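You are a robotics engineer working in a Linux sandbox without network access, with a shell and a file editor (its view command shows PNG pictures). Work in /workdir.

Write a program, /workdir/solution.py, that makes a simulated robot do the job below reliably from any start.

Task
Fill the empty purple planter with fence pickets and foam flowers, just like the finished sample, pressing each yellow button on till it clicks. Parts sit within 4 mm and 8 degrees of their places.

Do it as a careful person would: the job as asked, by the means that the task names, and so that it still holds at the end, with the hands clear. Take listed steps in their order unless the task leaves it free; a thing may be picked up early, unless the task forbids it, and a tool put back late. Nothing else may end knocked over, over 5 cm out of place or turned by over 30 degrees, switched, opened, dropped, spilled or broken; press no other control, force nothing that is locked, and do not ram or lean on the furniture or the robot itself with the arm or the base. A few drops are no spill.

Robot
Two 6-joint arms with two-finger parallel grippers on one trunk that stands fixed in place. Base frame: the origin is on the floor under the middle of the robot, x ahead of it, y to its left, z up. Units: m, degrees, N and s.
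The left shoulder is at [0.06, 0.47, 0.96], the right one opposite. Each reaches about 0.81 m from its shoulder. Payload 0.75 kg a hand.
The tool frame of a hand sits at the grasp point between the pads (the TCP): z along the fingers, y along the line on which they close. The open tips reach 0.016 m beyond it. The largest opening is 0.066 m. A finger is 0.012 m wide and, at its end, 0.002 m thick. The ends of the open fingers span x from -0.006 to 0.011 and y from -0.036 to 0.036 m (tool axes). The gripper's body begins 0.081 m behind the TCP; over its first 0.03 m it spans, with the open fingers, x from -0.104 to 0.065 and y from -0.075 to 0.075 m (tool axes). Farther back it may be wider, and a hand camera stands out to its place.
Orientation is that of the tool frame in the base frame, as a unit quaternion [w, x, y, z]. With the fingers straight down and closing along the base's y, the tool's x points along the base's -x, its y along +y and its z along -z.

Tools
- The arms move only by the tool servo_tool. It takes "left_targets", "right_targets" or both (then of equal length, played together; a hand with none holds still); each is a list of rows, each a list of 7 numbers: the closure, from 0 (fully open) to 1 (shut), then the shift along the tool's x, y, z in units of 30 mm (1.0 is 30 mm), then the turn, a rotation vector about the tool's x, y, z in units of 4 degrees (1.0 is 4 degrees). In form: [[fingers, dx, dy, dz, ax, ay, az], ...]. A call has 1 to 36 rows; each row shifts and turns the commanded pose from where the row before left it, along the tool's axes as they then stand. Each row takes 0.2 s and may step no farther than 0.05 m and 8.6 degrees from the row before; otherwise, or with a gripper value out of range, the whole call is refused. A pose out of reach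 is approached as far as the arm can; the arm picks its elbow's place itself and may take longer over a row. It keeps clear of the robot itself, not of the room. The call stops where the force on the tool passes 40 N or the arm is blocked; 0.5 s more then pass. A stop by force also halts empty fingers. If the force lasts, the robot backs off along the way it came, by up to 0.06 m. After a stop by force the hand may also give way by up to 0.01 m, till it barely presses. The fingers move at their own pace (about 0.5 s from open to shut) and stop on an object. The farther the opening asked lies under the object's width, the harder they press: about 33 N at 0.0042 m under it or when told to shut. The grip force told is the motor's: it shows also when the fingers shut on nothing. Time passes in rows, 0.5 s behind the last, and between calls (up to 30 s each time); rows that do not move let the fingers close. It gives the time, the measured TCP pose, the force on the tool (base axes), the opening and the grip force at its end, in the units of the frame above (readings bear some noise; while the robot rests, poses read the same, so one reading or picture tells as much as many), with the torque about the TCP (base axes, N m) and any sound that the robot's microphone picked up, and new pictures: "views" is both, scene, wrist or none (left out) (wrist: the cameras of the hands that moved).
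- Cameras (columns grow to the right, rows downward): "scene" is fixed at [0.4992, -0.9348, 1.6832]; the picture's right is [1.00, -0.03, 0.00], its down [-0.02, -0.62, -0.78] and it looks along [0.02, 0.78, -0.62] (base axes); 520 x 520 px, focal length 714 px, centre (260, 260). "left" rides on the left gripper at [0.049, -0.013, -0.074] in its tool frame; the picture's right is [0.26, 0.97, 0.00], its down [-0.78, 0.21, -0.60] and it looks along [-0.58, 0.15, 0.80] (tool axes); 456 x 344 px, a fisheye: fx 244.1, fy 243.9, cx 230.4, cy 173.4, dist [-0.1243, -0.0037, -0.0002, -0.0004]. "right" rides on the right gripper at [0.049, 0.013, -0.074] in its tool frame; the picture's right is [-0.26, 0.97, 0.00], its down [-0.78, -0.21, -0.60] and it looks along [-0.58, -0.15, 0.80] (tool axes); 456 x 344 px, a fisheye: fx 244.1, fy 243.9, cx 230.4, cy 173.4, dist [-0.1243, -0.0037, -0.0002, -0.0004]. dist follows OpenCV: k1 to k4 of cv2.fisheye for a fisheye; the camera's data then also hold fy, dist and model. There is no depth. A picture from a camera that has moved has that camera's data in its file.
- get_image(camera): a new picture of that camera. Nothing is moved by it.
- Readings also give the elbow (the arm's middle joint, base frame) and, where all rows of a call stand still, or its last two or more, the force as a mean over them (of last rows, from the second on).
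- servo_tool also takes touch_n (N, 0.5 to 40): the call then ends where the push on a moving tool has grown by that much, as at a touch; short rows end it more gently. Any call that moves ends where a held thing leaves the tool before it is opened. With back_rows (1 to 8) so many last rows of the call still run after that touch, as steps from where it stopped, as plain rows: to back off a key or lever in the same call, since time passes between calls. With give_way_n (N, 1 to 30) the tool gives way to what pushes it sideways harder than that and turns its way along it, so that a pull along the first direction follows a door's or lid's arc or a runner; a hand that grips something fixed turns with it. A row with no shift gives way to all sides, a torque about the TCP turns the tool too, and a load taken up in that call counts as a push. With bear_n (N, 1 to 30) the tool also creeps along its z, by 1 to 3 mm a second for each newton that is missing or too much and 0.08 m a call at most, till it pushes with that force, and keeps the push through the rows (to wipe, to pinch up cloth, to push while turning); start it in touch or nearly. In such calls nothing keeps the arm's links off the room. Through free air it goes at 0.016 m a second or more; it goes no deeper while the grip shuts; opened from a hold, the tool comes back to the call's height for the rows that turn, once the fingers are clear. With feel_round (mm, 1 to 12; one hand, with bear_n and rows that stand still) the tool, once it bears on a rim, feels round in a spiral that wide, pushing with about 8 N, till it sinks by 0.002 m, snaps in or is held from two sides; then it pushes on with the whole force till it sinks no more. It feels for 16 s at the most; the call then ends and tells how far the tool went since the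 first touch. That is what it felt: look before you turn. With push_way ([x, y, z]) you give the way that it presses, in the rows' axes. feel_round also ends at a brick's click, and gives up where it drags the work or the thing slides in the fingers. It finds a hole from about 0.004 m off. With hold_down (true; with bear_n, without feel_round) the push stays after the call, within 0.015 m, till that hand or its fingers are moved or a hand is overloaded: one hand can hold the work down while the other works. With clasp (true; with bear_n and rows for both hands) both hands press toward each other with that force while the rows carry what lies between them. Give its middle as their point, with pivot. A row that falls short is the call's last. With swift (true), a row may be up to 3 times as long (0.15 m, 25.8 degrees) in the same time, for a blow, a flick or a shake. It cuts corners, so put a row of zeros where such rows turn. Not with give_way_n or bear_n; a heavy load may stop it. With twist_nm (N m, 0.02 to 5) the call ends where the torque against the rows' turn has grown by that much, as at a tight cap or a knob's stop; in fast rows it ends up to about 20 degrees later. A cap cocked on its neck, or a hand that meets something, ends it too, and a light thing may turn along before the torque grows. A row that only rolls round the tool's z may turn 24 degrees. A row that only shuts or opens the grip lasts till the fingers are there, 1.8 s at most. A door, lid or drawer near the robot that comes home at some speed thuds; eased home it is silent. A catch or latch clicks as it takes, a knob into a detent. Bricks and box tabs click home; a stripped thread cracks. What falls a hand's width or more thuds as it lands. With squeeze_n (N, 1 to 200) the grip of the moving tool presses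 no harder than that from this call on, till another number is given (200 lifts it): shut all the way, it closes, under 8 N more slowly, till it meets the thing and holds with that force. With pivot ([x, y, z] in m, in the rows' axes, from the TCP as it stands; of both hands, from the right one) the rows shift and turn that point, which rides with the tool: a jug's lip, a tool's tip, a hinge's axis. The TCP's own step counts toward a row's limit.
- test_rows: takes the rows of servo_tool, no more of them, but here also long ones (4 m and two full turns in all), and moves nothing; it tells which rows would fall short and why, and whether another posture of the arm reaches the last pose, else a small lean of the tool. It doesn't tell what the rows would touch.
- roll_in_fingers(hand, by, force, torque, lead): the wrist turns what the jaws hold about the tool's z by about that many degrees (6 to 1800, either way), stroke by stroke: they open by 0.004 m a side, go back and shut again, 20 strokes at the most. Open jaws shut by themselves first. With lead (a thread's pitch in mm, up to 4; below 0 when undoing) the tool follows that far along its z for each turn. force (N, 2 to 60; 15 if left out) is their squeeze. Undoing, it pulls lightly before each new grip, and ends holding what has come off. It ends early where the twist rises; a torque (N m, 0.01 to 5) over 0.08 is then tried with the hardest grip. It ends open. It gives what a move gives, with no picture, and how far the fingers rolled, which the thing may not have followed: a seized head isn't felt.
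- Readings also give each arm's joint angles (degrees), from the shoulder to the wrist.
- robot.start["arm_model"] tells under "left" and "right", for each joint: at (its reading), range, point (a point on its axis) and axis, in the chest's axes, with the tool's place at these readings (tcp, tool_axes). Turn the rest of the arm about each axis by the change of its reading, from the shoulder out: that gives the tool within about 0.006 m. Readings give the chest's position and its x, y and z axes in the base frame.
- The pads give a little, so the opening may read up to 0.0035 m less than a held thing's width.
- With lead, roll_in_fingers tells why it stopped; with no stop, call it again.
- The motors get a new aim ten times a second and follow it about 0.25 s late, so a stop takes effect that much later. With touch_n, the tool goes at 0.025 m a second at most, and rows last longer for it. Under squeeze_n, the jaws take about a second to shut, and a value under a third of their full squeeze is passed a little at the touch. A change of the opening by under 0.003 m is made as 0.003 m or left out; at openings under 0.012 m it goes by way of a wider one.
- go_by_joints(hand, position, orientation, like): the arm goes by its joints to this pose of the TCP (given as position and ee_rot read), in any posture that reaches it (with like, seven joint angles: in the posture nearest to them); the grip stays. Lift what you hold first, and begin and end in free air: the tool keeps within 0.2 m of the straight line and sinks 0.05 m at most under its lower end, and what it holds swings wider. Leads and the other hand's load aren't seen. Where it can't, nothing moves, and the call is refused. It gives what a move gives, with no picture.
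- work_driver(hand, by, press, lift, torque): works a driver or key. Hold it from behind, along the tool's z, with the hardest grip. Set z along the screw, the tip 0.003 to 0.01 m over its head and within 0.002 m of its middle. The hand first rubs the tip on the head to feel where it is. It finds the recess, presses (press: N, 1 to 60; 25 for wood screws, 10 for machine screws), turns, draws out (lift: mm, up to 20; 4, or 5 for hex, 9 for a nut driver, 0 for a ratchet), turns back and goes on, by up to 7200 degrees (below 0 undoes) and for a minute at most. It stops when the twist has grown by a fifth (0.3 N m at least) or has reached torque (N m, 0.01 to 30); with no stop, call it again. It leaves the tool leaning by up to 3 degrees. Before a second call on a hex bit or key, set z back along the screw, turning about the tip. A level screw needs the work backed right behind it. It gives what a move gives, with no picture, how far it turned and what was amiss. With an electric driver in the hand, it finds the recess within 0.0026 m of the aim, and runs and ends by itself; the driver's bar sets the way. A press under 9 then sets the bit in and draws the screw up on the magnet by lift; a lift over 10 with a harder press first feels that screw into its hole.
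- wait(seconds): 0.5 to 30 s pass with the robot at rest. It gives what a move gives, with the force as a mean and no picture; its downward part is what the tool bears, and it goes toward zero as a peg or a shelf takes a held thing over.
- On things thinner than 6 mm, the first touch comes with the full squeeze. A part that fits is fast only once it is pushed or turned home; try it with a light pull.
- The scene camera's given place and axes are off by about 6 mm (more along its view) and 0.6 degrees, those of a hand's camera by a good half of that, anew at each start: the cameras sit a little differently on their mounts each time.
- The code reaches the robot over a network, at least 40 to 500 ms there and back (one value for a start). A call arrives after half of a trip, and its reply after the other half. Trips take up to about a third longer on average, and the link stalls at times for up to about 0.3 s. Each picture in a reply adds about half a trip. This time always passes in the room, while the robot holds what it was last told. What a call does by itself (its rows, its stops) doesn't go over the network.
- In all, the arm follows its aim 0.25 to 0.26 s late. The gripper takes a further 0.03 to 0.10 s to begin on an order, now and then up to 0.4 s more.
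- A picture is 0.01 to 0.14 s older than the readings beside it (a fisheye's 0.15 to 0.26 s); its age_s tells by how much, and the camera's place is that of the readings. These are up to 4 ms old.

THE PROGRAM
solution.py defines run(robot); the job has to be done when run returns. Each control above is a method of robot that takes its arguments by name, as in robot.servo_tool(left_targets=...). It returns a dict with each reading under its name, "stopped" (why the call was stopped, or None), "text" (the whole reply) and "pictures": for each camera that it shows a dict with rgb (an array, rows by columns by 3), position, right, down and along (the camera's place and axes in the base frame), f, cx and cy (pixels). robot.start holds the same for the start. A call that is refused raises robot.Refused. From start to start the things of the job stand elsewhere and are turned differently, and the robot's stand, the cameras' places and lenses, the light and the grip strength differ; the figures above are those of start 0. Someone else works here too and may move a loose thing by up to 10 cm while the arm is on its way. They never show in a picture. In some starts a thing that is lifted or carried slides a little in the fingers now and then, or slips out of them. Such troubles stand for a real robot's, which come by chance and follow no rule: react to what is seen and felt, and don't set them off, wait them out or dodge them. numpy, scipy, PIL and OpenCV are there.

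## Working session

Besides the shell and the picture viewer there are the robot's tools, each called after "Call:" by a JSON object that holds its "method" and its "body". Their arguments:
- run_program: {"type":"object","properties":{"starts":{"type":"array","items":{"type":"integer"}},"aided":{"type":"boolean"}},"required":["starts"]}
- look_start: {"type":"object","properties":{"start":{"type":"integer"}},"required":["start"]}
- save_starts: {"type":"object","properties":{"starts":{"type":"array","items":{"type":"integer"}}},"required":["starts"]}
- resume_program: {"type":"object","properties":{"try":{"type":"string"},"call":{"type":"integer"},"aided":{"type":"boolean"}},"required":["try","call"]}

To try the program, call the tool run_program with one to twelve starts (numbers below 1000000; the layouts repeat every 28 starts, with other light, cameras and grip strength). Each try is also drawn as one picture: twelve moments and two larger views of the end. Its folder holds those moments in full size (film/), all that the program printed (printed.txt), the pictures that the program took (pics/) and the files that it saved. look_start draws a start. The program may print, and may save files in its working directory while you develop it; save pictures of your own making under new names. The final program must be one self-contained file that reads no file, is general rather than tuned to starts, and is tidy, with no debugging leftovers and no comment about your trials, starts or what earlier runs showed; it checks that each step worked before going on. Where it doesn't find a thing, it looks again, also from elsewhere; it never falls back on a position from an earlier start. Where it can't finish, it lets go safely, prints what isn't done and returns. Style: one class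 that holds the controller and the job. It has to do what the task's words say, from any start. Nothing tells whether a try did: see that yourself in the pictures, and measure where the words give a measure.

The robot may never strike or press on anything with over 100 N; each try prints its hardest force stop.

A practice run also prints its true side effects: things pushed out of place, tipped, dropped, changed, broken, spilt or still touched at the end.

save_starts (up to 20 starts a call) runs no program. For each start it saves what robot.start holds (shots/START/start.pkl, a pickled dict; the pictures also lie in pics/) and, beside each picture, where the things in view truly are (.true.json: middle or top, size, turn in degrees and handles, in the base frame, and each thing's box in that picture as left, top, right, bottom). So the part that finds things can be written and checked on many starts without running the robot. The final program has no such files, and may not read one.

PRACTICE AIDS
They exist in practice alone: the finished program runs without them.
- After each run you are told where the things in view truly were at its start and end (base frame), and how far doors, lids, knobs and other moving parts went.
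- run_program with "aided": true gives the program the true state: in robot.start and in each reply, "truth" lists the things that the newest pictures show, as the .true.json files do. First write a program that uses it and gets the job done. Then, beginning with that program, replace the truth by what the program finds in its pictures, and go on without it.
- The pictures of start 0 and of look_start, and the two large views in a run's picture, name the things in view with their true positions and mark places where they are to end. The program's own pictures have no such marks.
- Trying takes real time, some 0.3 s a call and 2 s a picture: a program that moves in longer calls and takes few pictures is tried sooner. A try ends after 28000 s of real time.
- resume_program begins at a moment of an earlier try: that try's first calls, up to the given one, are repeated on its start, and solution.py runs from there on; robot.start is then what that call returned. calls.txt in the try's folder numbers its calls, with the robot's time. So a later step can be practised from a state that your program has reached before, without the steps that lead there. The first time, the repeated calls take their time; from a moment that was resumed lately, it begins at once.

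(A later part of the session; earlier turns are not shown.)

```bash
cd /workdir && cat src/50_skills.py | sed -n 1,430p | cut -c1-200 | grep -v '#DBG' | head -300
```

```text
    # ------------------------------------------------------------ finding a part closely

    def part_prior(self, view, part):
        """The covariance of a part's pose as seen in a view, and poses to start a search from."""
        pose = self.pose_of(part)
        origin, axes = pose[:3, 3], pose[:3, :3]
        if part.carrier in HANDS:  # it may have slid or swung between the pads
            tool = self.tool(part.carrier)
            pad = apply(tool, self.arms[part.carrier].grasp.pad)
            prior = spread((1.5, 0.35, 1.5), 0.1 if part.kind == "button" else (1.2, 4, 2), tool[:3, :3], origin - pad)
            swings = np.r_[-60:-20:4, -20:20:2, 20:61:4] if part.kind in STICKS else np.zeros(1)
            starts = turned(pose, swings[:, None] * DEG * tool[:3, 1], pad)
            return prior, starts, grid(6, 1, 6, step=1) @ tool[:3, :3].T
        if part.carrier is None:
            yaws = np.arange(-30, 30, 10) if part.kind in BLOSSOMS else np.arange(-12, 13, 4) if part.kind in STICKS else [0]
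            middle = apply(pose, PARTS[part.kind][0] / 2 * UP)
            return (spread((8, 8, 1.2), (0.7, 0.7, 12), lever=origin - middle),
                    turned(pose, np.array(yaws)[:, None] * DEG * UP, middle), grid(21, 21, 0, step=1.5))
        rack = self.rack_of(part)
        jacobian = self.sensitivity(view, rack)[1]
        lever = np.block([[np.eye(3), np.cross(np.eye(3), origin - self.pose_of(rack)[:3, 3]).T], [0 * axes, np.eye(3)]])
        doubt = lever @ jacobian @ self.cov @ jacobian.T @ lever.T
        if not part.sunk:  # on a stem
            return spread((1.5, 1.5, 1.2), (3, 3, 10)) + doubt, [pose], grid(6, 6, 0, step=1)
        mouth = apply(pose, 0.7 * part.sunk * UP)
        leans = grid(12, 0, 0, step=1.5) if part.kind in PICKETS else grid(6, 6, 0, step=2)
        starts = turned(pose, leans * DEG @ axes.T, mouth)
        return spread((0.5, 0.5, 0.5), (2.5, 2.5, 2), lever=origin - mouth) + doubt, starts, grid(2, 2, 0, step=1)

    def locate(self, view, part):
        """Refines a part's pose from a view. Returns how well it is seen: 0 if not, None if the view can't tell."""
        self.place_camera(view)
        prior, starts, shifts = self.part_prior(view, part)
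        expected, screens = self.pose_of(part), self.screens(view, part)
        fits = [fit_edges(view, part.kind, expected, prior, screens, part.sunk, (4, 3, 2, 2))]
        if part.carrier in HANDS:  # most likely it hasn't moved in the fingers
            tightness = 150 if self.arms[part.carrier].sighted else 7
            fits.insert(0, fit_edges(view, part.kind, expected, prior / tightness, screens, part.sunk, (3, 2, 2)))
        found = max((best_shift(view, part.kind, start, shifts, screens, part.sunk) for start in starts),
                    key=lambda found: found.score - 0.002 * np.linalg.norm(found.pose[:3, 3] - expected[:3, 3]))
        fits.append(fit_edges(view, part.kind, found.pose, prior, screens, part.sunk, (4, 3, 2, 2), expected))
        most = max(fit.count for fit in fits)
        merits = [fit.share * fit.count / (most + 1) + 0.3 * fit.foot for fit in fits]
        least = 0.35 if part.carrier in HANDS else 0.42 if part.kind == "button" else 0.5 if is_upright(expected) else 0.58
        fit = next((fit for fit, merit in zip(fits, merits) if merit > max(merits) - 0.1 and fit.share >= least), None)
        self.say("  locate", len(self.log) - 1, part.kind, "held" if part.carrier in HANDS else "", *["%s%.2f/%d/%.1f" % ("*" * (f is fit), f.share, f.count, f.foot) for f in fits], twist_between(self
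        if fit is None or fit.count < 8:
            return None if fits[0].count < 8 else 0
        self.set_pose(part, fit.pose, part.carrier)
        if part.carrier in HANDS:
            self.arms[part.carrier].sighted = True
        return fit.count * (fit.share - 0.3)

    def lose(self, part):
        """Gives up the belief in where a part is, and in what rides on it. Returns the setback."""
        for rider in [other for other in self.parts if other.carrier is part]:
            self.lose(rider)
        part.last_seen = self.pose_of(part)[:3, 3]
        if part.carrier in HANDS:
            self.arms[part.carrier].held = None
        for goal in self.goals:
            if goal.part is part:
                goal.part = None
        part.carrier, part.x, part.pose, part.sunk = None, None, None, 0
        return Setback("the %s is not where it should be" % part.kind)

    def check_hold(self, hand, view=None):
        """Makes sure that a hand still holds its part, and finds how it holds it."""
        arm = self.arms[hand]
        if arm.held is None:
            return
        if arm.held.kind in BLOSSOMS:
            arm.held.sunk = int(np.clip(BLOSSOM_WIDTH - arm.opening, 0, 12))
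        seen = self.locate(view or self.picture(hand), arm.held)
        if arm.opening < 1.5 and (not seen or arm.grasp.width > 5):
            raise self.lose(arm.held)

    def is_there(self, hand, part):
        """Whether a part is where it is believed to be, as seen from up to three sides."""
        return any(self.locate(self.look_at(hand, self.pose_of(part)[:3, 3], turn, self.rack_of(part)), part)
                   for turn in (0, 45, -45))

    def rack_of(self, thing):
        while thing is not None and thing not in HANDS and getattr(thing, "kind", None) not in RACKS:
            thing = thing.carrier
        return thing

    def observe(self, hand, spot, held=True):
        """A picture that shows the rack under a spot, the held part and how they lie to each other."""
        rack, play = self.rack_of(spot), self.PLAY[hand]
        self.cov[play, play] += np.diag(0.5 * self.PLAY_SPREAD ** 2)
        if rack is not None:
            self.loosen(rack, 0.15, 0.08)
        view = self.picture(hand, rack)
        if held:
            self.check_hold(hand, view)
        if rack is not None and view.tracked[rack.name] is False:
        return view

    def sight_rack(self, hand, spot, pose):
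        """Goes to the tool pose that a function gives and makes sure of the rack under a spot."""
        rack = self.rack_of(spot)
        for _ in range(3):
            aim = pose()
            self.travel(hand, aim)
            view = self.observe(hand, spot)
            if rack is not None and not view.tracked[rack.name]:
                self.find_rack(hand, rack)
            if np.linalg.norm(twist_between(aim, pose())[:2]) < 25:
                return view
        raise Setback("the %s keeps moving" % rack.name)

    def lookout(self, hand, goal, point):
        """A pose at the safe height over a tool pose, drawn back till the camera sees a point."""
        pose = self.ascent(hand, goal)[-1]
        x, _, z = apply(invert(pose), point) - self.arms[hand].mount[:3, 3]
        level = np.linalg.norm(pose[:2, 0])
        back = np.clip((x + 0.12 * z) / max(level - 0.12 * abs(pose[2, 0]), 0.4), 0, 120)
        return shifted(pose, back * unit(pose[:3, 0] * (1, 1, 0)))

    # ------------------------------------------------------------ picking up

    def pick(self, move):
        part, hand, arm = move.part, move.hand, self.arms[move.hand]
        part.pose = part.pose @ move.spin
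        planned = self.pose_of(part)
        touch = apply(move.grasp.pose, move.grasp.pad)

        def aim():
            return within_reach(hand, self.pose_of(part) @ move.grasp.pose, apply(self.pose_of(part), touch))

        def sight(view):
            found = self.locate(view, part)
            moved = twist_between(planned, self.pose_of(part))
            if np.linalg.norm(moved[:2]) > 14 or abs(moved[5]) > 12 * DEG:
                raise Setback("the %s has moved" % part.kind, False)
            return found

        self.grip(hand, move.grasp.opening)
        seen = sight(self.sight_rack(hand, part, lambda: self.lookout(hand, aim(), apply(self.pose_of(part), touch))))
        rise = bulk_of(part.kind, self.pose_of(part))[:, 2].max() + 20 - self.lowest_point(hand, aim())[2]
        if seen != 0 or part.sunk:
            self.travel(hand, shifted(aim(), rise * UP))
            closer = sight(self.observe(hand, part))
            seen = seen if closer is None else closer
        if not seen and not part.sunk:  # in a rack the fingers will tell
            self.ghosts.append((part.kind, apply(planned, PARTS[part.kind][0] / 2 * UP)[:2]))
            raise self.lose(part)
        self.require(self.glide(hand, within_reach(hand, shifted(aim(), rise * UP), aim()[:3, 3] + rise * UP)))
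        self.settle(hand, move.grasp.pad, apply(self.pose_of(part), touch) + rise * UP, 1.2, 3)
        self.require(self.glide(hand, shifted(aim(), 3 * UP), step=8, still=1))
        sight(self.observe(hand, part))
        miss = self.settle(hand, move.grasp.pad, apply(self.pose_of(part), touch), 0.9, 8, slack=1)
        if np.linalg.norm(miss) > 3.5:
            raise Setback("the fingers don't get to the %s" % part.kind)
        self.grip(hand, 0, squeeze_n=6 if part.kind in BLOSSOMS else 200)
        self.take(hand, part, move.grasp)

    def take(self, hand, part, grasp):
        """Books a part as held, centred between the pads, and lifts it clear."""
        arm, pose, depth = self.arms[hand], self.pose_of(part), part.sunk
        touch = apply(grasp.pose, grasp.pad)
        between = apply(invert(self.tool(hand)) @ pose, touch) * (1, 0, 1)
        arm.held, arm.grasp, arm.sighted = part, grasp, False
        part.carrier, part.x, part.sunk = hand, None, 0
        part.pose = frame(grasp.pose[:3, :3].T, between - grasp.pose[:3, :3].T @ touch)
        if depth:  # straight along the hole
            self.glide(hand, shifted(self.tool(hand), (depth + 4) * unit(pose[:3, 2] + UP)), step=4)
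        pose = shifted(self.tool(hand), 26 * UP)
        self.glide(hand, within_reach(hand, pose, (pose @ part.pose)[:3, 3]), step=8, still=1)
        self.check_hold(hand)

    # ------------------------------------------------------------ putting down

    def holding_pose(self, hand, spot, spin):
        """The tool pose that brings the held part to a spot, if need be with a slight lean."""
        pose = self.spot_pose(spot) @ spin
        return within_reach(hand, pose @ invert(self.arms[hand].held.pose), pose[:3, 3])

    def best_spins(self, hand, spots):
        """For each spot the cost and the turn of the held part that suits the arm best."""
        arm, obstacles = self.arms[hand], self.obstacles()
        option = Record(**{**vars(arm.grasp), "pose": invert(arm.held.pose)})
        present = np.array([not hasattr(thing, "below") for thing in obstacles.things])
        for spot in spots:
            rating = self.rate_spot(arm.held.kind, spot, obstacles, [option], False, spare_reach=-4)
            costs = self.spot_costs(rating, present, least_gap=-2.8)[HANDS.index(hand), 0]
            yield costs.min(), spins_of(arm.held.kind)[np.argmin(costs)]

    def probe(self, hand, point, mouth, depth, leeway=0.3, firm=19):
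        """Steps a point of the tool down through a mouth till it is at that depth, stalls or clicks.

        Just above the mouth it goes on only within the leeway of its way; only below it does it push firmly.
        Returns how deep the point has come."""
        arm, arc, clicks = self.arms[hand], self.arc(hand, point), self.clicks
        give = np.sum((mouth - SHOULDERS[hand])[:2] ** 2) / SHOULDER_STIFFNESS  # mm per newton
        force, patience, middle = 0.0, 10, arm.middle
        for _ in range(45):
            here = apply(self.tool(hand), point)
            height, stalled = here[2] - mouth[2], force * give > 1.5
            if height < -depth or self.clicks > clicks:
                break
            if force > (firm if height < -1.2 else (5 + max(height, 0)) / max(give, 0.8)):
                break
            off = np.linalg.norm(self.metric(hand, point, 0) @ (here - mouth))
            if patience and not stalled and 0.9 < height < 4.5 and off > leeway:
                patience, step = patience - 1, 0
                reply = self.inch(hand, point, mouth + max(height, 2.5) * arc, 0.2)
            else:
                step = max(2, 3.5 * give) if stalled and height < -1.2 else 2 if height > -5 else 3
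                beside = (arc - UP) * (max(height, 0) - step if stalled else max(height - step, -0.5))
                reply = self.inch(hand, point, mouth + (height - step) * UP + beside, 0.45)
            gained = here[2] - apply(self.tool(hand), point)[2]
            if step:
                force = max(step - gained, 0) / give + force * (gained < min(step / 2, 1.2))
            middle = arm.middle if force < 1 and height > 0 else middle
            self.say("   probe", apply(self.tool(hand), point) - mouth, "off %.2f step %.1f force %.1f" % (np.linalg.norm(self.metric(hand, point, 0) @ (apply(self.tool(hand), point) - mouth)), step, 
            if reply["stopped"]:
                break
        arm.middle = middle
        return mouth[2] - apply(self.tool(hand), point)[2]

    def holds_still(self, hand, view, sunk):
        """Whether the held stick, with its foot in a hole, has neither slid nor swung between the pads."""
        arm, part = self.arms[hand], self.arms[hand].held
        before, part.sunk = part.pose, sunk
        self.check_hold(hand, view)
        change, part.sunk = invert(before) @ part.pose, 0
        pad = apply(invert(before), arm.grasp.pad)
        if (apply(change, pad) - pad)[2] > 3 or change[2, 2] < np.cos(12 * DEG):
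            return False
        part.pose = before
        return True

    def seat(self, hand, spot, spin):
        """Sets the held stick into a hole or slot, feeling for it where sight isn't enough."""
        part, camera = self.arms[hand].held, self.arms[hand].mount[:3, 3]
        farther = 0.0  # how much farther from the camera the foot is than it seems; a touch tells

        def mouth():
            return apply(self.spot_pose(spot), spot.sunk * UP)

        def foot():
            return part.pose[:3, 3] + farther * unit(part.pose[:3, 3] - camera)

        def over(height):
            return shifted(self.holding_pose(hand, spot, spin), (spot.sunk + height) * UP)

        self.travel(hand, over(24))
        self.observe(hand, spot)
        for attempt in range(40):
            self.approach(hand, over(20))
            self.observe(hand, spot)
            ahead = unit(self.tool(hand)[:3, 0] * (1, 1, 0))
            offset = np.sqrt(max(attempt % 20 - 2, 0)) * (0.4 * np.cos(2.4 * attempt) * ahead + 0.22 * np.sin(2.4 * attempt) * np.cross(UP, ahead))
            miss = self.settle(hand, foot(), mouth() + offset + 6 * self.arc(hand, foot()), 0.9, 4)
            self.observe(hand, spot, held=False)
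            entered = self.probe(hand, foot(), mouth() + offset, 7) > 7
            view = self.observe(hand, spot, held=False)
            entered = entered and self.holds_still(hand, view, 7)
            off = apply(self.tool(hand), foot()) - mouth()
            if entered and np.linalg.norm(off[:2]) < 7:
                if self.probe(hand, foot(), mouth() + 0.5 * off * (1, 1, 0), spot.sunk - 5) > 10:
                    return
            elif not entered:  # a stall lower than expected may also be a jam in the hole
                sight = self.tool(hand)[:3, :3] @ unit(foot() - camera)
                farther = np.clip(farther - np.clip(0.8 * off[2], -1.5 if attempt < 2 else -0.7, 2.5) / sight[2], -5, 5)
            rise = mouth()[2] + 6 - self.pose_of(part)[2, 3]
            self.glide(hand, shifted(self.tool(hand), rise * UP), step=4, learn=False)
        raise Setback("the %s doesn't go in" % part.kind)

    def let_go(self, hand, spot):
        """Opens the hand, books its part as being at a spot, and rises clear of it."""
        arm, part = self.arms[hand], self.arms[hand].held
        spins = self.spot_pose(spot) @ spins_of(part.kind)
        nearest = spins[np.argmax(np.einsum("nij,ij->n", spins[:, :3, :3], self.pose_of(part)[:3, :3]))]
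        self.relax(hand)
        arm.held = None
        self.grip(hand, arm.grasp.opening)
        self.book(part, spot, nearest)
        self.rise_from(hand, part)

    def book(self, part, spot, pose):
        """Notes that a part is at a spot; on a flower it rides with the stem."""
        part.x, part.sunk = spot.x, spot.sunk
        self.set_pose(part, pose, self.stem_under(spot) or spot.carrier)
        if hasattr(spot, "below"):
            spot.part = part

    @staticmethod
    def stem_under(spot):
        below = getattr(spot, "below", None)
        return below and (below.below or below).part

    def rise_from(self, hand, part):
        tool = self.tool(hand)
        rise = bulk_of(part.kind, self.pose_of(part))[:, 2].max() + 22 - self.lowest_point(hand, tool)[2]
        self.glide(hand, within_reach(hand, shifted(tool, rise * UP), tool[:3, 3] + rise * UP), step=7, still=1)
```

```bash
cd /workdir && cat src/50_skills.py | cut -c1-220 | grep -v '#DBG' | sed -n 300,430p; cat src/99_run.py
```

```text
    def locate_pin(self, view, stem, blossom):
        """Refines how a stem leans from the pin in its blossom's eye."""
        if not self.locate(view, blossom):
            return False
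        crown = self.pose_of(blossom)
        eye = frame(self.pose_of(stem)[:3, :3], apply(crown, PARTS[blossom.kind][0] * UP))
        fit = fit_edges(view, "pin", eye, spread((0.8, 0.8, 0.2), 0.5), self.screens(view, stem, blossom), reaches=(3, 2, 2))
        pin, pose = (fit.pose if fit.share > 0.4 else eye)[:3, 3], self.pose_of(stem)
        mouth = apply(pose, 0.5 * stem.sunk * UP)
        self.set_pose(stem, turned(pose, np.cross(pose[:3, 2], unit(pin - mouth)), mouth), stem.carrier)
        self.set_pose(blossom, crown, stem)
        return fit.count > 0

    def thread(self, hand, goal, spin):
        """Lowers the held blossom onto its stem's pin, or presses the held button on till it clicks."""
        part, stem, clicks = self.arms[hand].held, self.stem_under(goal), self.clicks

        def tip():
            return apply(self.pose_of(stem), PARTS[stem.kind][0] * UP)

        def over(height):
            tool = self.holding_pose(hand, goal, spin)
            return shifted(tool, tip() + height * UP - apply(tool, part.pose[:3, 3]))

        for attempt, offset in enumerate([(0, 0), (0, 0), (1.4, 0), (-1.4, 0), (0, 1.2), (0, -1.2), (2.4, 0), (-2.4, 0)]):
            for pose in self.pin_lookouts(hand, over, tip()):
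                self.travel(hand, pose)
                view = self.observe(hand, goal)
                if self.locate_pin(view, stem, goal.below.part) if part.kind == "button" else self.locate(view, stem):
                    break
            else:
                if not self.is_there(hand, goal.below.part):
                    raise self.lose(goal.below.part)
            self.travel(hand, over(11))
            self.observe(hand, goal)
            base, shift = part.pose[:3, 3], self.tool(hand)[:3, :2] * [[1], [1], [0]] @ offset
            miss = self.settle(hand, base, tip() + shift + 6 * self.arc(hand, base), 0.9, 4)
            self.observe(hand, goal)
            depth = self.probe(hand, base, tip() + shift, 4, 0.4, firm=12)
            if depth > 2.5:  # on the pin: the rest of the way sets the stem upright
                upright = self.spot_pose(goal)[:3, 3] * (1, 1, 0) + tip() * UP
                if part.kind in BLOSSOMS and self.probe(hand, base, upright, PIN - 3, firm=10) > 7:
                    return
                if part.kind == "button":
                    if self.clicks == clicks:
                        self.probe(hand, base, upright, 12, firm=32)
                    if self.clicks > clicks:
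                        self.relax(hand)
                        self.observe(hand, goal)
                        seat = self.spot_pose(goal)[:3, 3] * (1, 1, 0) + self.pose_of(part)[:3, 3] * UP
                        miss = self.settle(hand, part.pose[:3, 3], seat, 1.0, 4, slack=0.5)
                        return
            self.glide(hand, shifted(self.tool(hand), (depth + 8) * UP), step=4, still=1, learn=False)
        raise Setback("the %s doesn't go on" % part.kind)

    def pin_lookouts(self, hand, over, tip):
        """Tool poses from which the camera sees a pin past the held part."""
        part, camera = self.arms[hand].held, self.arms[hand].mount[:3, 3]
        if part.kind == "button":
            yield over(22)
        start = self.ascent(hand, over(30))[-1]
        level = unit(start[:3, 0] * (1, 1, 0))
        for height, back in product((0, 20, 45), (0, -15, -30, 30, 50, 70)):
            pose = shifted(start, back * level + height * UP)
            view = Record(pose=pose @ self.arms[hand].mount)
            outline, = silhouettes(view, [apply(pose @ part.pose, np.vstack(pieces_of(part.kind)))])
            x, _, z = apply(invert(pose), tip - 20 * UP) - camera
            if (x < 0.03 * z and np.isfinite(posture_cost(joints_for(hand, pose)))
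                    and not covered(view, outline, tip - np.outer((0, PIN), UP), 0.035).any()):
                yield pose

    def place(self, hand, spot):
        """Puts the held part at a spot and checks that it stays there."""
        part = self.arms[hand].held

        def spin():
            (cost, turn), = self.best_spins(hand, [spot])
            if not np.isfinite(cost):
                raise Setback("the hand has no room", False)
            return turn

        self.sight_rack(hand, spot, lambda: self.lookout(hand, self.holding_pose(hand, spot, spin()),
                                                         apply(self.spot_pose(spot), spot.sunk * UP)))
        (self.lay_down if spot.carrier is None else self.seat if spot.sunk else self.thread)(hand, spot, spin())
        self.let_go(hand, spot)
        if not self.locate(self.observe(hand, spot), part) and not (part.kind == "button" and spot.carrier):
            if not self.is_there(hand, part):
                raise self.lose(part)

    def lay_down(self, hand, spot, spin):
        self.travel(hand, shifted(self.holding_pose(hand, spot, spin), 12 * UP))
        self.observe(hand, spot)
        self.glide(hand, shifted(self.holding_pose(hand, spot, spin), 1.5 * UP), step=4, still=1)

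    def stow(self, hand):
        """Puts a part that can't go to its goal wherever there is room for it."""
        kind = self.arms[hand].held.kind
        spots = [spot for spot in self.relay_spots(kind) if self.is_free(spot)]
        costs = [cost + 12 * (spot.carrier is None) for spot, (cost, _) in zip(spots, self.best_spins(hand, spots))]
        for index in np.argsort(costs)[:4]:
            try:
                return self.place(hand, spots[index])
            except Setback:
                if self.arms[hand].held is None:
                    return
        self.set_free(hand)

    def set_free(self, hand):
        """Lowers whatever a hand holds onto a free patch of the table and lets go of it there."""
        arm = self.arms[hand]
        patches = self.free_patches(70) or self.free_patches(35) or [np.array([300.0, 0])]
        point = np.r_[min(patches, key=lambda patch: np.linalg.norm(patch - SHOULDERS[hand][:2])), TABLE + 4]
        pose = frame(tool_rotation(np.arctan2(*(point - SHOULDERS[hand])[1::-1]), 35 * DEG))
        self.travel(hand, shifted(pose, point - self.lowest_point(hand, pose)))
        self.grip(hand, arm.grasp.opening)
        self.lose(arm.held)

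    # ------------------------------------------------------------ the job

    def carry_out(self, move):
        """Makes one move, and notes a setback against its goal and its grasp."""
        try:
            self.pick(move)
            self.place(move.hand, move.spot)
        except Setback as setback:
            self.say("SETBACK", setback.args[0])  #DBG
            move.goal.tries += 1
            if setback.args[1:] != (False,):
                move.part.failures.append(move.choice)

    def review(self):
        """Looks the planter over; whether all that was put into it is still there."""
        planter = self.racks["planter"]
        middle = self.pose_of(planter)[:3, 3]
        hand = HANDS[int(middle[1] < 0)]
        views = [self.look_at(hand, middle, turn, planter) for turn in (30, -30)]
        for goal in self.goals:
            if goal.part and (goal.kind in PICKETS or goal.kind in BLOSSOMS):
                if not any([self.locate(view, goal.part) for view in views]) and not self.is_there(hand, goal.part):
                    if goal.kind in PICKETS:
                        self.lose(goal.part)
                        return False
                    print("The %s can't be seen in its place." % goal.kind)
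                self.say("REVIEW", goal.kind, goal.x, apply(invert(self.spot_pose(goal)) @ self.pose_of(goal.part), PARTS[goal.kind][0] / 2 * UP) - PARTS[goal.kind][0] / 2 * UP)  #DBG
        return True

    def work(self):
        self.survey()
        for _ in range(70):
            try:
                for hand in HANDS:
                    if self.arms[hand].held:
                        self.stow(hand)
                for part in self.spare_parts():
                    while part.pose is None and part.searches < 4:
                        self.search(part)
                moves = self.plan()
                self.say("PLAN", *["%s%s%+d:%s%d/%d%s=%.0f" % (m.part.kind[0], m.part.kind.split()[-1][:2], m.goal.x, m.hand[0].upper(), np.arccos(-m.grasp.pose[2, 2]) / DEG + .5, m.grasp.width, "" if m.spot is m.goal else ">" + (m.spot.carrier.name[0] + "%+d" % m.spot.x if m.spot.carrier else "T"), m.cost) for m in moves])  #DBG
                if moves:
                    self.carry_out(moves[0])
                elif self.review():
                    return
            except Setback as setback:
                print("Setback: %s." % setback.args[0])

    def finish(self):
        """Lets go of whatever is still held, takes the hands clear and tells what isn't done."""
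        for hand in sorted(HANDS, key=lambda hand: self.arms[hand].parked):
            try:
                if self.arms[hand].held:
                    self.set_free(hand)
                self.travel(hand, PARKING[hand])
            except (Setback, self.robot.Refused) as trouble:
                print("The %s hand may not be clear: %s." % (hand, trouble.args[0]))
        if not self.goals:
            print("Not done: nothing was put into the planter.")
        for goal in self.goals:
            if goal.part is None:
                print("Not done: the %s at %+d mm along the planter." % (goal.kind, goal.x))


def run(robot):
    job = PlanterJob(robot)
    try:
        job.work()
    except Exception as trouble:
        traceback.print_exc()  #DBG
        print("The job was broken off: %s." % trouble)
    job.finish()
    job.say("cpu", time.process_time())  #DBG
    pickle.dump(job.log, open("log.pkl", "wb"))  #DBG
    pickle.dump(dict(robot.start), open("start.pkl", "wb"))  #DBG
```

```bash
cd /workdir && cat sm.py lg.sh; python3 sm.py 027_start8 | head -50; python3 sm.py 027_start14
```

```text
"""sm.py runprefix : compact summary of dbg.txt"""
import sys,glob,re
for d in sorted(sum([glob.glob('runs/%s*'%a) for a in sys.argv[1:]],[])):
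    out=[];att=0;low=1
    try: lines=open(d+'/dbg.txt').read().split('\n')
    except Exception: print(d,'no dbg');continue
    for l in lines:
        w=l.split()
        if len(w)<2: continue
        if w[1]=='PLAN':
            if att: out[-1]+='#%d'%att
            att=0;out.append('%s:%s'%(w[0],w[2] if len(w)>2 else 'end'))
        elif w[1]=='attempt': att+=1
        elif w[1]=='SETBACK': out[-1]+=' [%s@%s]'%(' '.join(w[2:])[:60],w[0])
        elif w[1]=='NOTE': out.append('{%s@%s}'%(' '.join(w[2:])[:60],w[0]))
        elif w[1]=='>>' and 'heard' in l: out[-1]+=' <%s>'%l.split('heard:')[1].strip()[:14].replace('a click','clk')
        elif w[1]=='>>' and 'stopped' in l: out[-1]+=' !%s@%s'%(l.split('stopped')[1][:40],w[0])
    if att: out[-1]+='#%d'%att
    print(d[5:],' '.join(out),lines[-2] if 'cpu' in lines[-2] else '')
    t=open(d+'/printed.txt').read().strip().split('\n')
    if t!=['']: print('   ',' | '.join(x.strip() for x in t[-4:])[:400])
#!/bin/bash
# lg.sh run t0 t1 [grep -v pattern]
awk -v a=$2 -v b=$3 '$1>=a && $1<=b' $(ls -d runs/$1* | head -1)/dbg.txt | grep -v "${4:- track }" | sed 's/  */ /g; s/\[ /[/g' | cut -c1-${5:-140}
027_start8 69:mst-55:R48/8=18#2 150:tst+0:R42/8=15#1 228:spi-67:R48/20>p+67=28#2 314:spi-67:L18/20=11#1 388:tpi-22:R31/4>p+67=25#2 457:tpi-22:L18/20=11#1 523:sst+55:R18/4=11#1 579:rbl+55:L10/42=10#1 634:spi+67:R42/20=14#1 703:tpi+22:R36/4=27 {rack not tracked@712} {rack not tracked@721} {rack not tracked@786} [the tall picket is not where it should be@832]#4 851:pbl-55:L25/42=12#1 899:bbu+55:L0/17=10 [the button is not where it should be@910] 931:bbu-55:L0/17=10 [the button doesn't go on@1150] {anchored [ 0.61 0.21 -0.05 0.21 -0.08 -0.07]@1160} {anchored [-0.23 0.06 -1.58 0.11 0.24 0.06]@1166} {anchored [ 0.05 0.12 -1.41 0.13 0.15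 0.09]@1173} {anchored [-0.08 0.41 -1.64 0.33 0.34 0.04]@1179} {anchored [ 0.22 0.14 -1.41 0.13 0.11 0.12]@1186} {anchored [-0.37 0.08 -1.47 0.15 0.22 0.03]@1192} {anchored [-0.69 -0.13 -1.84 0.24 0.36 -0.11]@1199} {anchored [-0.4 -0.03 -1.82 0.3 0.31 0.08]@1205} {anchored [-0.38 -0.2 -1.38 0.17 0.25 -0.05]@1211} {anchored [ 0.11 -0. -1.41 0.19 0.15 0.02]@1218} {anchored [-0.11 0.11 -1.43 0.22 0.27 0.01]@1224} {anchored [ 0.32 0.01 -1.25 0.21 0.09 -0.02]@1231} {anchored [-0.41 -0.52 -1.37 0.06 0.23 -0.09]@1237} {anchored [-0.18 0.05 -1.74 0.37 0.14 -0.11]@1243} {anchored [ 0.12 0.08 -1.33 0.23 0.16 0.04]@1250} {anchored [-0.18 -0.14 -1.37 0.13 0.18 -0.15]@1256} {anchored [-0.23 -0.59 -1.03 -0.03 0.23 -0.27]@1262} {anchored [-0.31 -0.05 -1.5 0.15 0.28 0.07]@1269} {anchored [-0.25 0.28 -1.44 0.24 0.22 -0.09]@1275} {anchored [-0.27 0.26 -1.53 0.22 0.27 -0.01]@1282} {anchored [-0.25 -0. -1.48 0.24 0.35 0.09]@1288} {anchored [ 0.37 0.31 -1.4 0.12 0.13 0.08]@1295} {anchored [ 0.06 -0.07 -1.41 0.15 0.1 -0.07]@1301} {anchored [-0.12 0.2 -1.61 0.17 0.21 0.09]@1308} {anchored [ 0.41 0.16 -1.25 0.21 0.05 0.17]@1314} {anchored [ 0.18 -0.2 -1.2 0.12 0.1 0.19]@1320} {anchored [-0.04 -0.12 -1.48 0.19 0.25 0.05]@1327} {anchored [-0.2 -0.35 -1.43 0.08 0.24 -0.05]@1333} {anchored [ 0.33 0.06 -1.34 0.21 0.1 0.13]@1340} {anchored [ 0.3 0.01 -1.22 0.11 0.05 0.08]@1346} {anchored [-0.02 0.15 -1.37 0.19 0.2 -0.01]@1353} {anchored [-0.42 0.3 -1.68 0.29 0.18 -0.04]@1359} {anchored [-0.68 -0.22 -1.69 0.19 0.32 -0.04]@1366} {anchored [ 0.2 0.16 -1.19 0.22 0.08 0.06]@1372} {anchored [-0.5 0.38 -2.02 0.32 0.24 -0.12]@1379} {anchored [ 0.02 -0.02 -1.22 0.1 0.05 0.1 ]@1385} {anchored [ 0.2 0.1 -1.19 0.11 0.09 0.09]@1392} {anchored [-0.81 0.14 -1.72 0.32 0.38 -0.12]@1398} {anchored [ 0.3 0.09 -1.33 0.19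 0.16 0.16]@1404} {anchored [-0.15 -0.33 -0.72 -0.02 0.07 -0. ]@1411} {anchored [ 0.14 0.27 -1.51 0.33 0.2 0.09]@1417} {anchored [ 0.19 0.2 -1.32 0.09 0.15 0.16]@1424} {anchored [ 0.02 0.07 -1.54 0.27 0.15 0.01]@1430} {anchored [-0.03 0.17 -1.5 0.14 0.17 -0.03]@1437} {anchored [ 0.04 0.62 -1.93 0.17 0.02 -0.05]@1443} {anchored [ 0.11 0.31 -1.57 0.25 0.02 -0.13]@1449} {anchored [-0.27 -0.18 -1.34 0.18 0.21 0.15]@1456} {anchored [-0.61 0.36 -1.68 0.21 0.31 -0.02]@1462} {anchored [-0.26 -0.04 -1.04 0.07 0.15 0.07]@1468} {anchored [ 0.25 0.12 -1.48 0.17 0.21 -0.01]@1474} {anchored [ 0.22 0.15 -1.58 0.15 0.06 0.08]@1481} {anchored [ 0.64 -0.3 -1.06 0.08 0. 0.23]@1487} {anchored [-0.39 -0.04 -1.55 0.23 0.16 0.12]@1493} {anchored [-0.14 0.65 -1.9 0.42 0.22 0.03]@1500} {anchored [ 0.33 0.13 -1.26 0.16 0.03 0.02]@1506} {anchored [-0.33 -0.57 -1.48 0.02 0.31 -0.18]@1513} {anchored [-0.34 -0.34 -1.5 0.14 0.13 -0.11]@1519} {anchored [-0.15 0.51 -1.86 0.42 0.24 -0.03]@1525} {anchored [-0.3 0.08 -1.41 0.16 0.25 0.02]@1532} {anchored [-0.15 0.63 -1.71 0.29 0.33 0.24]@1538} {anchored [-0.28 -0.06 -1.51 0.14 0.26 0.04]@1544} {anchored [ 0.34 0.3 -0.49 0.1 0.11 0.05]@1551} {anchored [ 0.31 0.04 -1.25 0.11 0.08 0.17]@1557} {anchored [ 0.43 0.35 -1.33 0.24 0.12 0.09]@1564} {anchored [-0.51 -0.42 -1.63 0.17 0.29 -0.06]@1570} {anchored [ 0.16 0.18 -1.5 0.15 0.2 -0.01]@1577} {anchored [-0.68 0.1 -1.61 0.15 0.23 0.06]@1583} {anchored [-0.8 0.92 -2.47 0.23 0.37 -0.08]@1588} {anchored [-0.14 0.33 -1.52 0.28 0.22 0.06]@1596} {anchored [ 0.25 0.05 -1.33 0.09 0.1 0.11]@1603} {anchored [-0. 0.3 -1.6 0.28 0.24 -0.01]@1609} {anchored [-0.25 -0.18 -1.38 0.16 0.27 -0.03]@1616} {anchored [-0.36 -0.17 -1.41 0.18 0.27 -0.11]@1622} {anchored [-0.18 -0.48 -1.2 -0.01 0.29 -0.13]@1628} {anchored [ 0.36 0.16 -1.28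 0.19 0.06 0.1 ]@1634} {anchored [-0.26 0.32 -1.5 0.29 0.26 0. ]@1641} {anchored [-0.08 -0.41 -1.27 0.05 0.17 -0.07]@1647} {anchored [ 0.19 0.05 -1.36 0.12 0.1 0.03]@1653} {anchored [-0.2 0.34 -1.58 0.24 0.24 0.09]@1660} {anchored [ 0.04 0.11 -1.45 0.13 0.15 0.06]@1666} {anchored [ 0.25 -0.02 -1.26 0.13 0.13 0.21]@1673} {anchored [ 0.1 0.15 -1.42 0.19 0.15 -0.06]@1679} {anchored [ 0.17 0.22 -1.26 0.14 0.14 0.18]@1686} {anchored [-0.03 0.17 -1.36 0.12 0.22 0.03]@1692} {anchored [ 0.18 0.26 -1.48 0.17 0.08 0.09]@1698} {anchored [-0.33 0.02 -1.48 0.15 0.17 -0.02]@1705} {anchored [-0.37 0.26 -1.93 0.32 0.33 -0.03]@1711} {anchored [ 0.16 0.18 -1.41 0.3 0.15 0.01]@1717} {anchored [ 0.17 0.68 -1.55 0.36 0.07 0.1 ]@1724} {anchored [ 0.15 0.72 -1.86 0.37 0.11 -0.01]@1730} {anchored [ 0.09 0.12 -1.41 0.14 0.08 -0. ]@1737} {anchored [-0.55 0.52 -1.85 0.29 0.38 -0.03]@1744} {anchored [-0.02 0.12 -1.48 0.05 0.13 0.08]@1750} {anchored [ 0.21 0.68 -1.38 0.3 0.05 0.17]@1756} {anchored [-0.26 -0.34 -1.3 0.12 0.22 -0.09]@1762} {anchored [ 0.24 0.2 -1.43 0.13 0.11 0.12]@1769} {anchored [-0.26 -0.31 -1.16 0.15 0.2 0.02]@1775} {anchored [-0.28 -0.21 -1.49 0.16 0.28 0.02]@1782} {anchored [-0.18 0.06 -1.52 0.21 0.21 0.03]@1788} {anchored [-0.3 -0.17 -1.16 -0. 0.17 0.01]@1794} {anchored [ 0.29 0.02 -1.34 0.1 0.09 0.06]@1801} {anchored [ 0.12 0.58 -1.98 0.34 0.15 0.01]@1807} {anchored [ 0.52 0.16 -1.43 0.14 0.04 0.2 ]@1813} {anchored [-0.28 -0.19 -1.47 0.19 0.25 -0.02]@1820} {anchored [-0.27 -0.36 -1.41 0.18 0.24 -0.06]@1827} {anchored [ 0.04 0.07 -1.45 0.18 0.2 0.03]@1833} {anchored [ 0.53 0.29 -1.37 0.27 0.04 0.15]@1839} {anchored [ 0.59 -0.34 -0.87 0.16 0. 0.05]@1846} {anchored [ 0.03 0.11 -1.28 0.12 0.12 -0.06]@1852} {anchored [-0.27 -0.41 -1.44 0.14 0.17 -0.01]@1859} {anchored [ 0.2 -0.05 -1.33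 0.25 0.11 0.12]@1865} {anchored [ 0.37 0.23 -1.34 0.14 0.08 0.09]@1871} {anchored [-0.03 0.34 -1.75 0.32 0.14 0.02]@1878} {anchored [-0.37 0.48 -1.87 0.3 0.44 0.06]@1885} {anchored [ 0.01 0.05 -1.43 0.22 0.22 0.12]@1891} {anchored [-0.05 0.16 -1.49 0.18 0.23 -0.12]@1897} {anchored [-0.01 0.23 -1.44 0.26 0.16 -0.05]@1904} {anchored [ 0.14 0.09 -1.42 0.15 0.19 0.02]@1910} {anchored [-0.17 0.67 -1.97 0.36 0.24 0.03]@1917} {anchored [-0.5 -0.6 -1.58 0.07 0.28 -0.27]@1924} {anchored [ 0.17 0. -1.36 0.12 0.13 0.12]@1930} {anchored [ 0.22 -0.02 -1.33 0.09 0.12 0.14]@1936} {anchored [-0.13 0.14 -1.48 0.19 0.19 0.19]@1942} {anchored [-1.08 -1.06 -1.6 -0. 0.38 -0.21]@1949} {anchored [-0.25 0.4 -1.84 0.25 0.17 -0.08]@1955} {anchored [-0.8 0.08 -2.11 0.04 0.27 -0.15]@1961} {anchored [ 0.1 0.26 -1.53 0.2 0.08 0.03]@1968} {anchored [ 0.03 0.57 -1.92 0.28 0.25 -0. ]@1974} {anchored [ 0.27 0.13 -1.43 0.2 -0.01 0.02]@1981} {anchored [-0.09 0.48 -1.64 0.29 0.21 0.05]@1987} {anchored [-0.02 0.32 -1.35 -0.01 0.21 0.12]@1993} {anchored [ 0.27 0.23 -1.26 0.17 0.09 0.16]@2000} {anchored [-0.36 -0.07 -1.75 0.16 0.32 0.08]@2006} {anchored [ 0.29 -0.45 -0.67 0.05 0.01 0.03]@2012} {anchored [-0. -0.43 -1.15 0.06 0.11 -0.12]@2019} {anchored [ 0.07 0.08 -1.05 0.24 0.05 0.07]@2025} {anchored [ 0.21 0.38 -1.41 0.2 0.1 0.13]@2032} {anchored [-0.06 0.34 -1.53 0.3 0.12 0.11]@2038} {anchored [ 0.49 0.14 -1.26 0.21 0.07 0.12]@2044} {anchored [ 0.3 -0.19 -1.37 0.18 0.02 -0.1 ]@2051} {anchored [-0.08 0.23 -1.48 0.27 0.25 0.26]@2058} {anchored [ 0.02 -0.04 -1.34 0.15 0.12 -0.03]@2064} {anchored [ 0.01 -0.03 -1.39 0.16 0.13 0.01]@2071} {anchored [ 0.06 0.11 -1.54 0.23 0.12 0.05]@2077} {anchored [-0.31 -0.32 -1.43 0.08 0.15 -0.07]@2084} {anchored [ 0.56 -0.34 -1.06 0.06 -0.04 0.09]@2090} {anchored [-0.35 -0.01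 -1.48 0.2 0.24 0.08]@2096} {anchored [-0.08 0.69 -2.02 0.32 0.12 0.19]@2103} {anchored [-0.36 0.06 -1.5 0.24 0.25 0.05]@2109} {anchored [-0.06 -0.1 -1.5 0.08 0.32 -0.02]@2116} {anchored [ 0.35 0.08 -1.31 0.23 0.08 0.16]@2122} {anchored [-0.08 0.98 -2.11 0.33 0. 0.04]@2128} {anchored [-0.45 0.04 -1.71 0.19 0.32 0.01]@2135} {anchored [ 0.05 0.19 -1.5 0.17 0.11 0.13]@2141} {anchored [ 0.13 0.14 -1.32 0.21 0.16 0.08]@2147} {anchored [ 0.1 0.32 -1.49 0.17 0.2 0.03]@2154} {anchored [-0.22 -0.33 -1.49 0.07 0.14 0.02]@2160} {anchored [-0.34 -0.4 -1.2 0.06 0.24 -0.16]@2167} {anchored [ 0.35 0.05 -1.24 0.02 0.08 0.06]@2173} {anchored [-0.18 -0.12 -1.39 0.14 0.23 -0.03]@2179} {anchored [ 0.02 0.8 -2.05 0.44 0.08 0.12]@2186} {anchored [-0.05 0.14 -1.41 0.2 0.22 0.01]@2193} {anchored [ 0.13 0.24 -1.43 0.19 0.2 0.2 ]@2199} {anchored [-0.31 0.34 -1.63 0.21 0.23 -0.02]@2205} {anchored [ 0.12 0.18 -1.42 0.21 0.19 -0.01]@2212} {anchored [-0.19 0.03 -1.51 0.1 0.2 0.01]@2218} {anchored [-0.12 0.25 -1.7 0.35 0.13 -0. ]@2225} {anchored [ 0.2 0.55 -1.53 0.23 0.16 0.18]@2232} {anchored [-0.09 -0.4 -1.41 0.29 0.08 -0.25]@2238} {anchored [-0.09 0.31 -1.41 0.19 0.28 -0.05]@2244} {anchored [ 0.25 0.76 -1.77 0.29 0.15 0.22]@2251} {anchored [-0.21 0.79 -1.72 0.31 0.28 0.01]@2258} {anchored [ 0.36 0.11 -1.25 0.26 0. 0.06]@2264}#8 2270 cpu 100.25
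    Not done: the button at -55 mm along the planter. | Not done: the orange blossom at +0 mm along the planter. | Not done: the button at +0 mm along the planter. | Not done: the button at +55 mm along the planter.
027_start14 74:tpi+22:L42/20=19#1 166:spi+67:R25/20>h-67=39#1 237:sst+55:L31/4=12#1 312:spi-67:L56/20=28 [the short picket is not where it should be@460]#3 474:tpi-22:R31/4>h-67=36#1 545:tpi-22:L56/20=20#2 655:rbl+55:L10/42=11#1 722:mst-55:L48/8=17 {rack not tracked@762} {rack not tracked@765}#1 796:pbl-55:L0/42=10#1 848:tst+0:L56/8=26#1 928:spi+67:R31/20>h-67=37#1 1001:spi+67:L48/20=27#1 1081:bbu-55:L0/17=10 <snap>#1 1145:bbu+55:L18/17=11 <snap>#1 1207:obl+0:L0/42=10#1 1275:bbu+0:L36/17=14 <thud stopped i> [the button is not where it should be@1313] 1325:bbu+0:L25/17=13 <thud> [the button is not where it should be@1350] 1489:end 1512 cpu 87.38
    Not done: the short picket at -67 mm along the planter. | Not done: the button at +0 mm along the planter.
```

```bash
cd /workdir && python3 - <<'E'
s=open('sm.py').read()
s=s.replace("print(d[5:],' '.join(out),","print(d[5:],' '.join(out)[:1300],")
s=s.replace("elif w[1]=='NOTE': out.append","elif w[1]=='NOTE' and w[2]=='anchored': out.append('{A@%s}'%w[0])\n        elif w[1]=='NOTE': out.append")
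open('sm.py','w').write(s)
E
python3 sm.py 027_start6 027_start15; ./lg.sh 027_start8 700 850 'probe' 170 | head -70
```

```text
027_start15 73:sst+55:R18/4=11#1 129:tpi-22:R48/20=17#1 186:spi+67:R25/20=15#1 242:tpi+22:R0/20>h-67=29#1 294:tpi+22:R36/20=19#1 350:spi-67:R0/20>h-67=51#1 401:spi-67:R56/20=41#1 474:mst-55:R36/4=13#1 538:rbl+55:R25/42=11#1 590:pbl-55:L10/42=10#1 651:tst+0:R25/4=14#1 711:bbu+55:R18/17=11 <snap>#1 761:obl+0:L42/42=15#1 819:bbu-55:L36/17=14 <snap>#1 872:bbu+0:R36/17=14 <snap>#1 928:end 952 cpu 62.7
027_start6 70:sst+55:L31/4=12#1 146:mst-55:L36/4=17#1 202:rbl+55:L0/42=10#1 260:tst+0:L56/8=25#1 326:tpi+22:L42/20=16#1 392:spi-67:R42/20>h-67=31#1 455:spi-67:L56/20=18#1 520:pbl-55:L31/42=13#2 601:tpi-22:R42/20>h-67=33#1 667:tpi-22:L48/20=17#1 735:spi+67:R42/20>h-67=33#2 807:spi+67:L56/20=26#1 883:bbu+55:L0/17=10 <snap>#1 936:bbu-55:L10/17=10 <snap>#1 984:obl+0:L0/42=10#1 1030:bbu+0:L31/17=12 <snap>#1 1085:end 1100 cpu 75.5
703 track 498 right holder True 0.99 120 1.42 [-0.24 -0.12 -0.58 0.07 -0.46 0.09]
703 locate 498 short picket *0.88/49/0.0 0.88/49/0.0 [0.18 0.22 0.23 -0.06 -1.68 -0.16]
703 PLAN tpi+22:R36/4=27 pbl-55:L18/42=11 bbu-55:L0/17=10 obl+0:L0/42=10 bbu+0:L0/17=10 bbu+55:R25/17=12
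712 track 501 right planter None 1.0 25 [0. 0. 0. 0. 0. 0.]
712 track 501 right holder False 0.59 115 [0. 0. 0. 0. 0. 0.]
712 NOTE rack not tracked
716 track 503 right planter True 0.96 49 2.3 [-1.73 -0.67 -0.61 0.13 0.36 0.18]
716 track 503 right holder True 0.96 113 2.81 [-0.27 -0.84 1.81 0.19 -0.06 0.04]
716 track 503 right sample None 0.88 26 [0. 0. 0. 0. 0. 0.]
716 locate 503 tall picket *0.74/57/0.0 0.23/57/0.0 [0.65 0.01 0.05 0.6 -0.47 -0.94]
721 track 505 right planter None 1.0 27 [0. 0. 0. 0. 0. 0.]
721 track 505 right holder False 0.61 115 [0. 0. 0. 0. 0. 0.]
721 NOTE rack not tracked
721 locate 505 tall picket *0.93/57/0.0 0.21/62/0.0 [-0.15 0.2 0.06 0.47 -0.31 -0.41]
725 track 508 right holder True 0.88 138 3.62 [0.77 -1.28 -0.14 -0.25 0.22 -0.08]
725 locate 508 tall picket *0.70/128/0.0 0.73/128/0.0 [-0.85 -0.21 -0.59 -2.39 0.61 0.39]
727 at grasp [0.43 -0.08 0.23]
729 opening 2.8
732 track 514 right holder True 0.73 129 2.61 [0.01 -1. 0.3 -0.1 -0.21 -0.26]
732 locate 514 tall picket held *0.66/95/0.8 0.65/95/0.8 0.67/96/0.8 [0.19 -1.22 -0.05 -0.5 -0.05 -0.16]
732 spin 1 8.66
737 track 516 right planter True 0.98 51 0.56 [0.15 -0.96 1.29 -0.02 0.05 -0.07]
737 track 516 right sample None 0.96 25 [0. 0. 0. 0. 0. 0.]
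737 locate 516 tall picket held *0.63/95/0.0 0.60/96/0.3 0.60/91/0.0 [0.06 -0.36 -0.02 -0.21 -0.04 0.07]
737 spin 1 8.59
737 spin 1 8.59
741 track 518 right planter True 0.98 48 0.29 [0.18 0.08 -0.01 0.08 0.44 0.08]
741 track 518 right sample None 1.0 18 [0. 0. 0. 0. 0. 0.]
741 locate 518 tall picket held 0.45/74/0.0 *0.56/71/0.2 0.56/70/0.2 [1.03 6.69 0.57 3.6 -0.76 2.05]
743 track 520 right planter True 0.94 49 0.26 [-0.05 0.37 -0.11 -0.02 0.22 -0.07]
743 track 520 right sample None 1.0 17 [0. 0. 0. 0. 0. 0.]
743 locate 520 tall picket held 0.42/72/0.0 *0.52/73/0.2 0.52/69/0.2 [1.21 5.12 0.42 2.84 -0.95 3.55]
746 track 523 right planter True 0.98 43 1.57 [-0.17 -0.29 -0.42 0.44 0.1 -0.16]
746 track 523 right sample None 1.0 8 [0. 0. 0. 0. 0. 0.]
746 attempt 0 [0.14 0.15 1.33] 0.0 [-0. -0. 0.]
756 track 534 right planter None 0.92 37 [0. 0. 0. 0. 0. 0.]
756 track 534 right sample None 0.67 12 [0. 0. 0. 0. 0. 0.]
756 contact False [-0.19 0.8 -0.24] -0.76 -0.31
759 track 537 right planter True 0.92 49 0.82 [-0.01 0.71 -0.51 -0.09 -0.07 0.28]
759 track 537 right sample None 0.92 24 [0. 0. 0. 0. 0. 0.]
759 locate 537 tall picket held 0.38/73/0.4 *0.58/83/0.2 0.37/76/0.0 [1.43 0.71 0.11 0.69 -0.63 -3.88]
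760 track 539 right planter True 0.91 53 0.74 [-0.05 0.42 -1.08 0.2 0.25 0.11]
760 track 539 right sample None 0.93 14 [0. 0. 0. 0. 0. 0.]
760 attempt 1 [0.46 0.72 1.33] -0.23 [0. 0. 0.]
771 track 551 right planter None 1.0 39 [0. 0. 0. 0. 0. 0.]
771 track 551 right sample None 0.8 10 [0. 0. 0. 0. 0. 0.]
771 contact False [0.27 0.82 -0. ] -0.86 0.08
774 track 554 right planter True 0.96 53 1.17 [0.22 0.65 -0.28 0.79 -0.13 0.26]
774 track 554 right sample None 0.0 0 [0. 0. 0. 0. 0. 0.]
774 locate 554 tall picket held *0.86/79/0.4 0.86/79/0.2 0.86/79/0.2 [0.34 -0.35 0.01 -0.2 -0.21 0.06]
779 track 559 right planter True 0.91 103 32.41 [-1.47 0.24 0.79 -0.02 -0. -1.37]
779 track 559 right holder True 1.0 79 10.06 [1.53 0.6 0.67 -0.19 -0.31 -0.16]
779 track 559 right sample None 0.0 0 [0. 0. 0. 0. 0. 0.]
779 attempt 2 [-41.16 -56.71 -18.8 ] -0.24 [-0. 0. -0.]
779 track 560 right planter True 0.92 84 18.86 [0.36 0.57 0.75 0.1 -0.3 -1.15]
779 track 560 right holder True 1.0 81 34.05 [2.42 0.62 1.04 -0.13 -0.23 0.19]
779 track 560 right sample None 0.0 0 [0. 0. 0. 0. 0. 0.]
779 locate 560 tall picket held 0.15/68/0.0 0.29/72/0.0 0.29/69/0.0 [0.09 -0.12 -0.04 -0.07 -0.06 0.06]
779 still 0.0 0.0
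779 contact True [-37.85 -56.23 -14.64] 61.97 -27.47
786 track 563 right planter False 0.3 54 [0. 0. 0. 0. 0. 0.]
786 refind 0.6 0.85 39 [-46.81 -47.45 -3.64]
786 track 563 right sample None 0.71 14 [0. 0. 0. 0. 0. 0.]
786 locate 563 tall picket held 0.10/71/0.0 0.18/71/0.0 0.32/76/0.0 [0.02 -0.03 0. -0.02 -0.01 0. ]
786 NOTE rack not tracked
791 track 567 right planter False 0.19 70 [0. 0. 0. 0. 0. 0.]
791 refind 0.74 0.93 139 [-44.99 -53.04 5.33]
791 track 567 right sample None 0.89 27 [0. 0. 0. 0. 0. 0.]
791 attempt 3 [-0.34 -0.7 -1.8 ] -0.24 [0.13 -0.27 0. ]
810 track 587 right planter None 0.68 38 [0. 0. 0. 0. 0. 0.]
```

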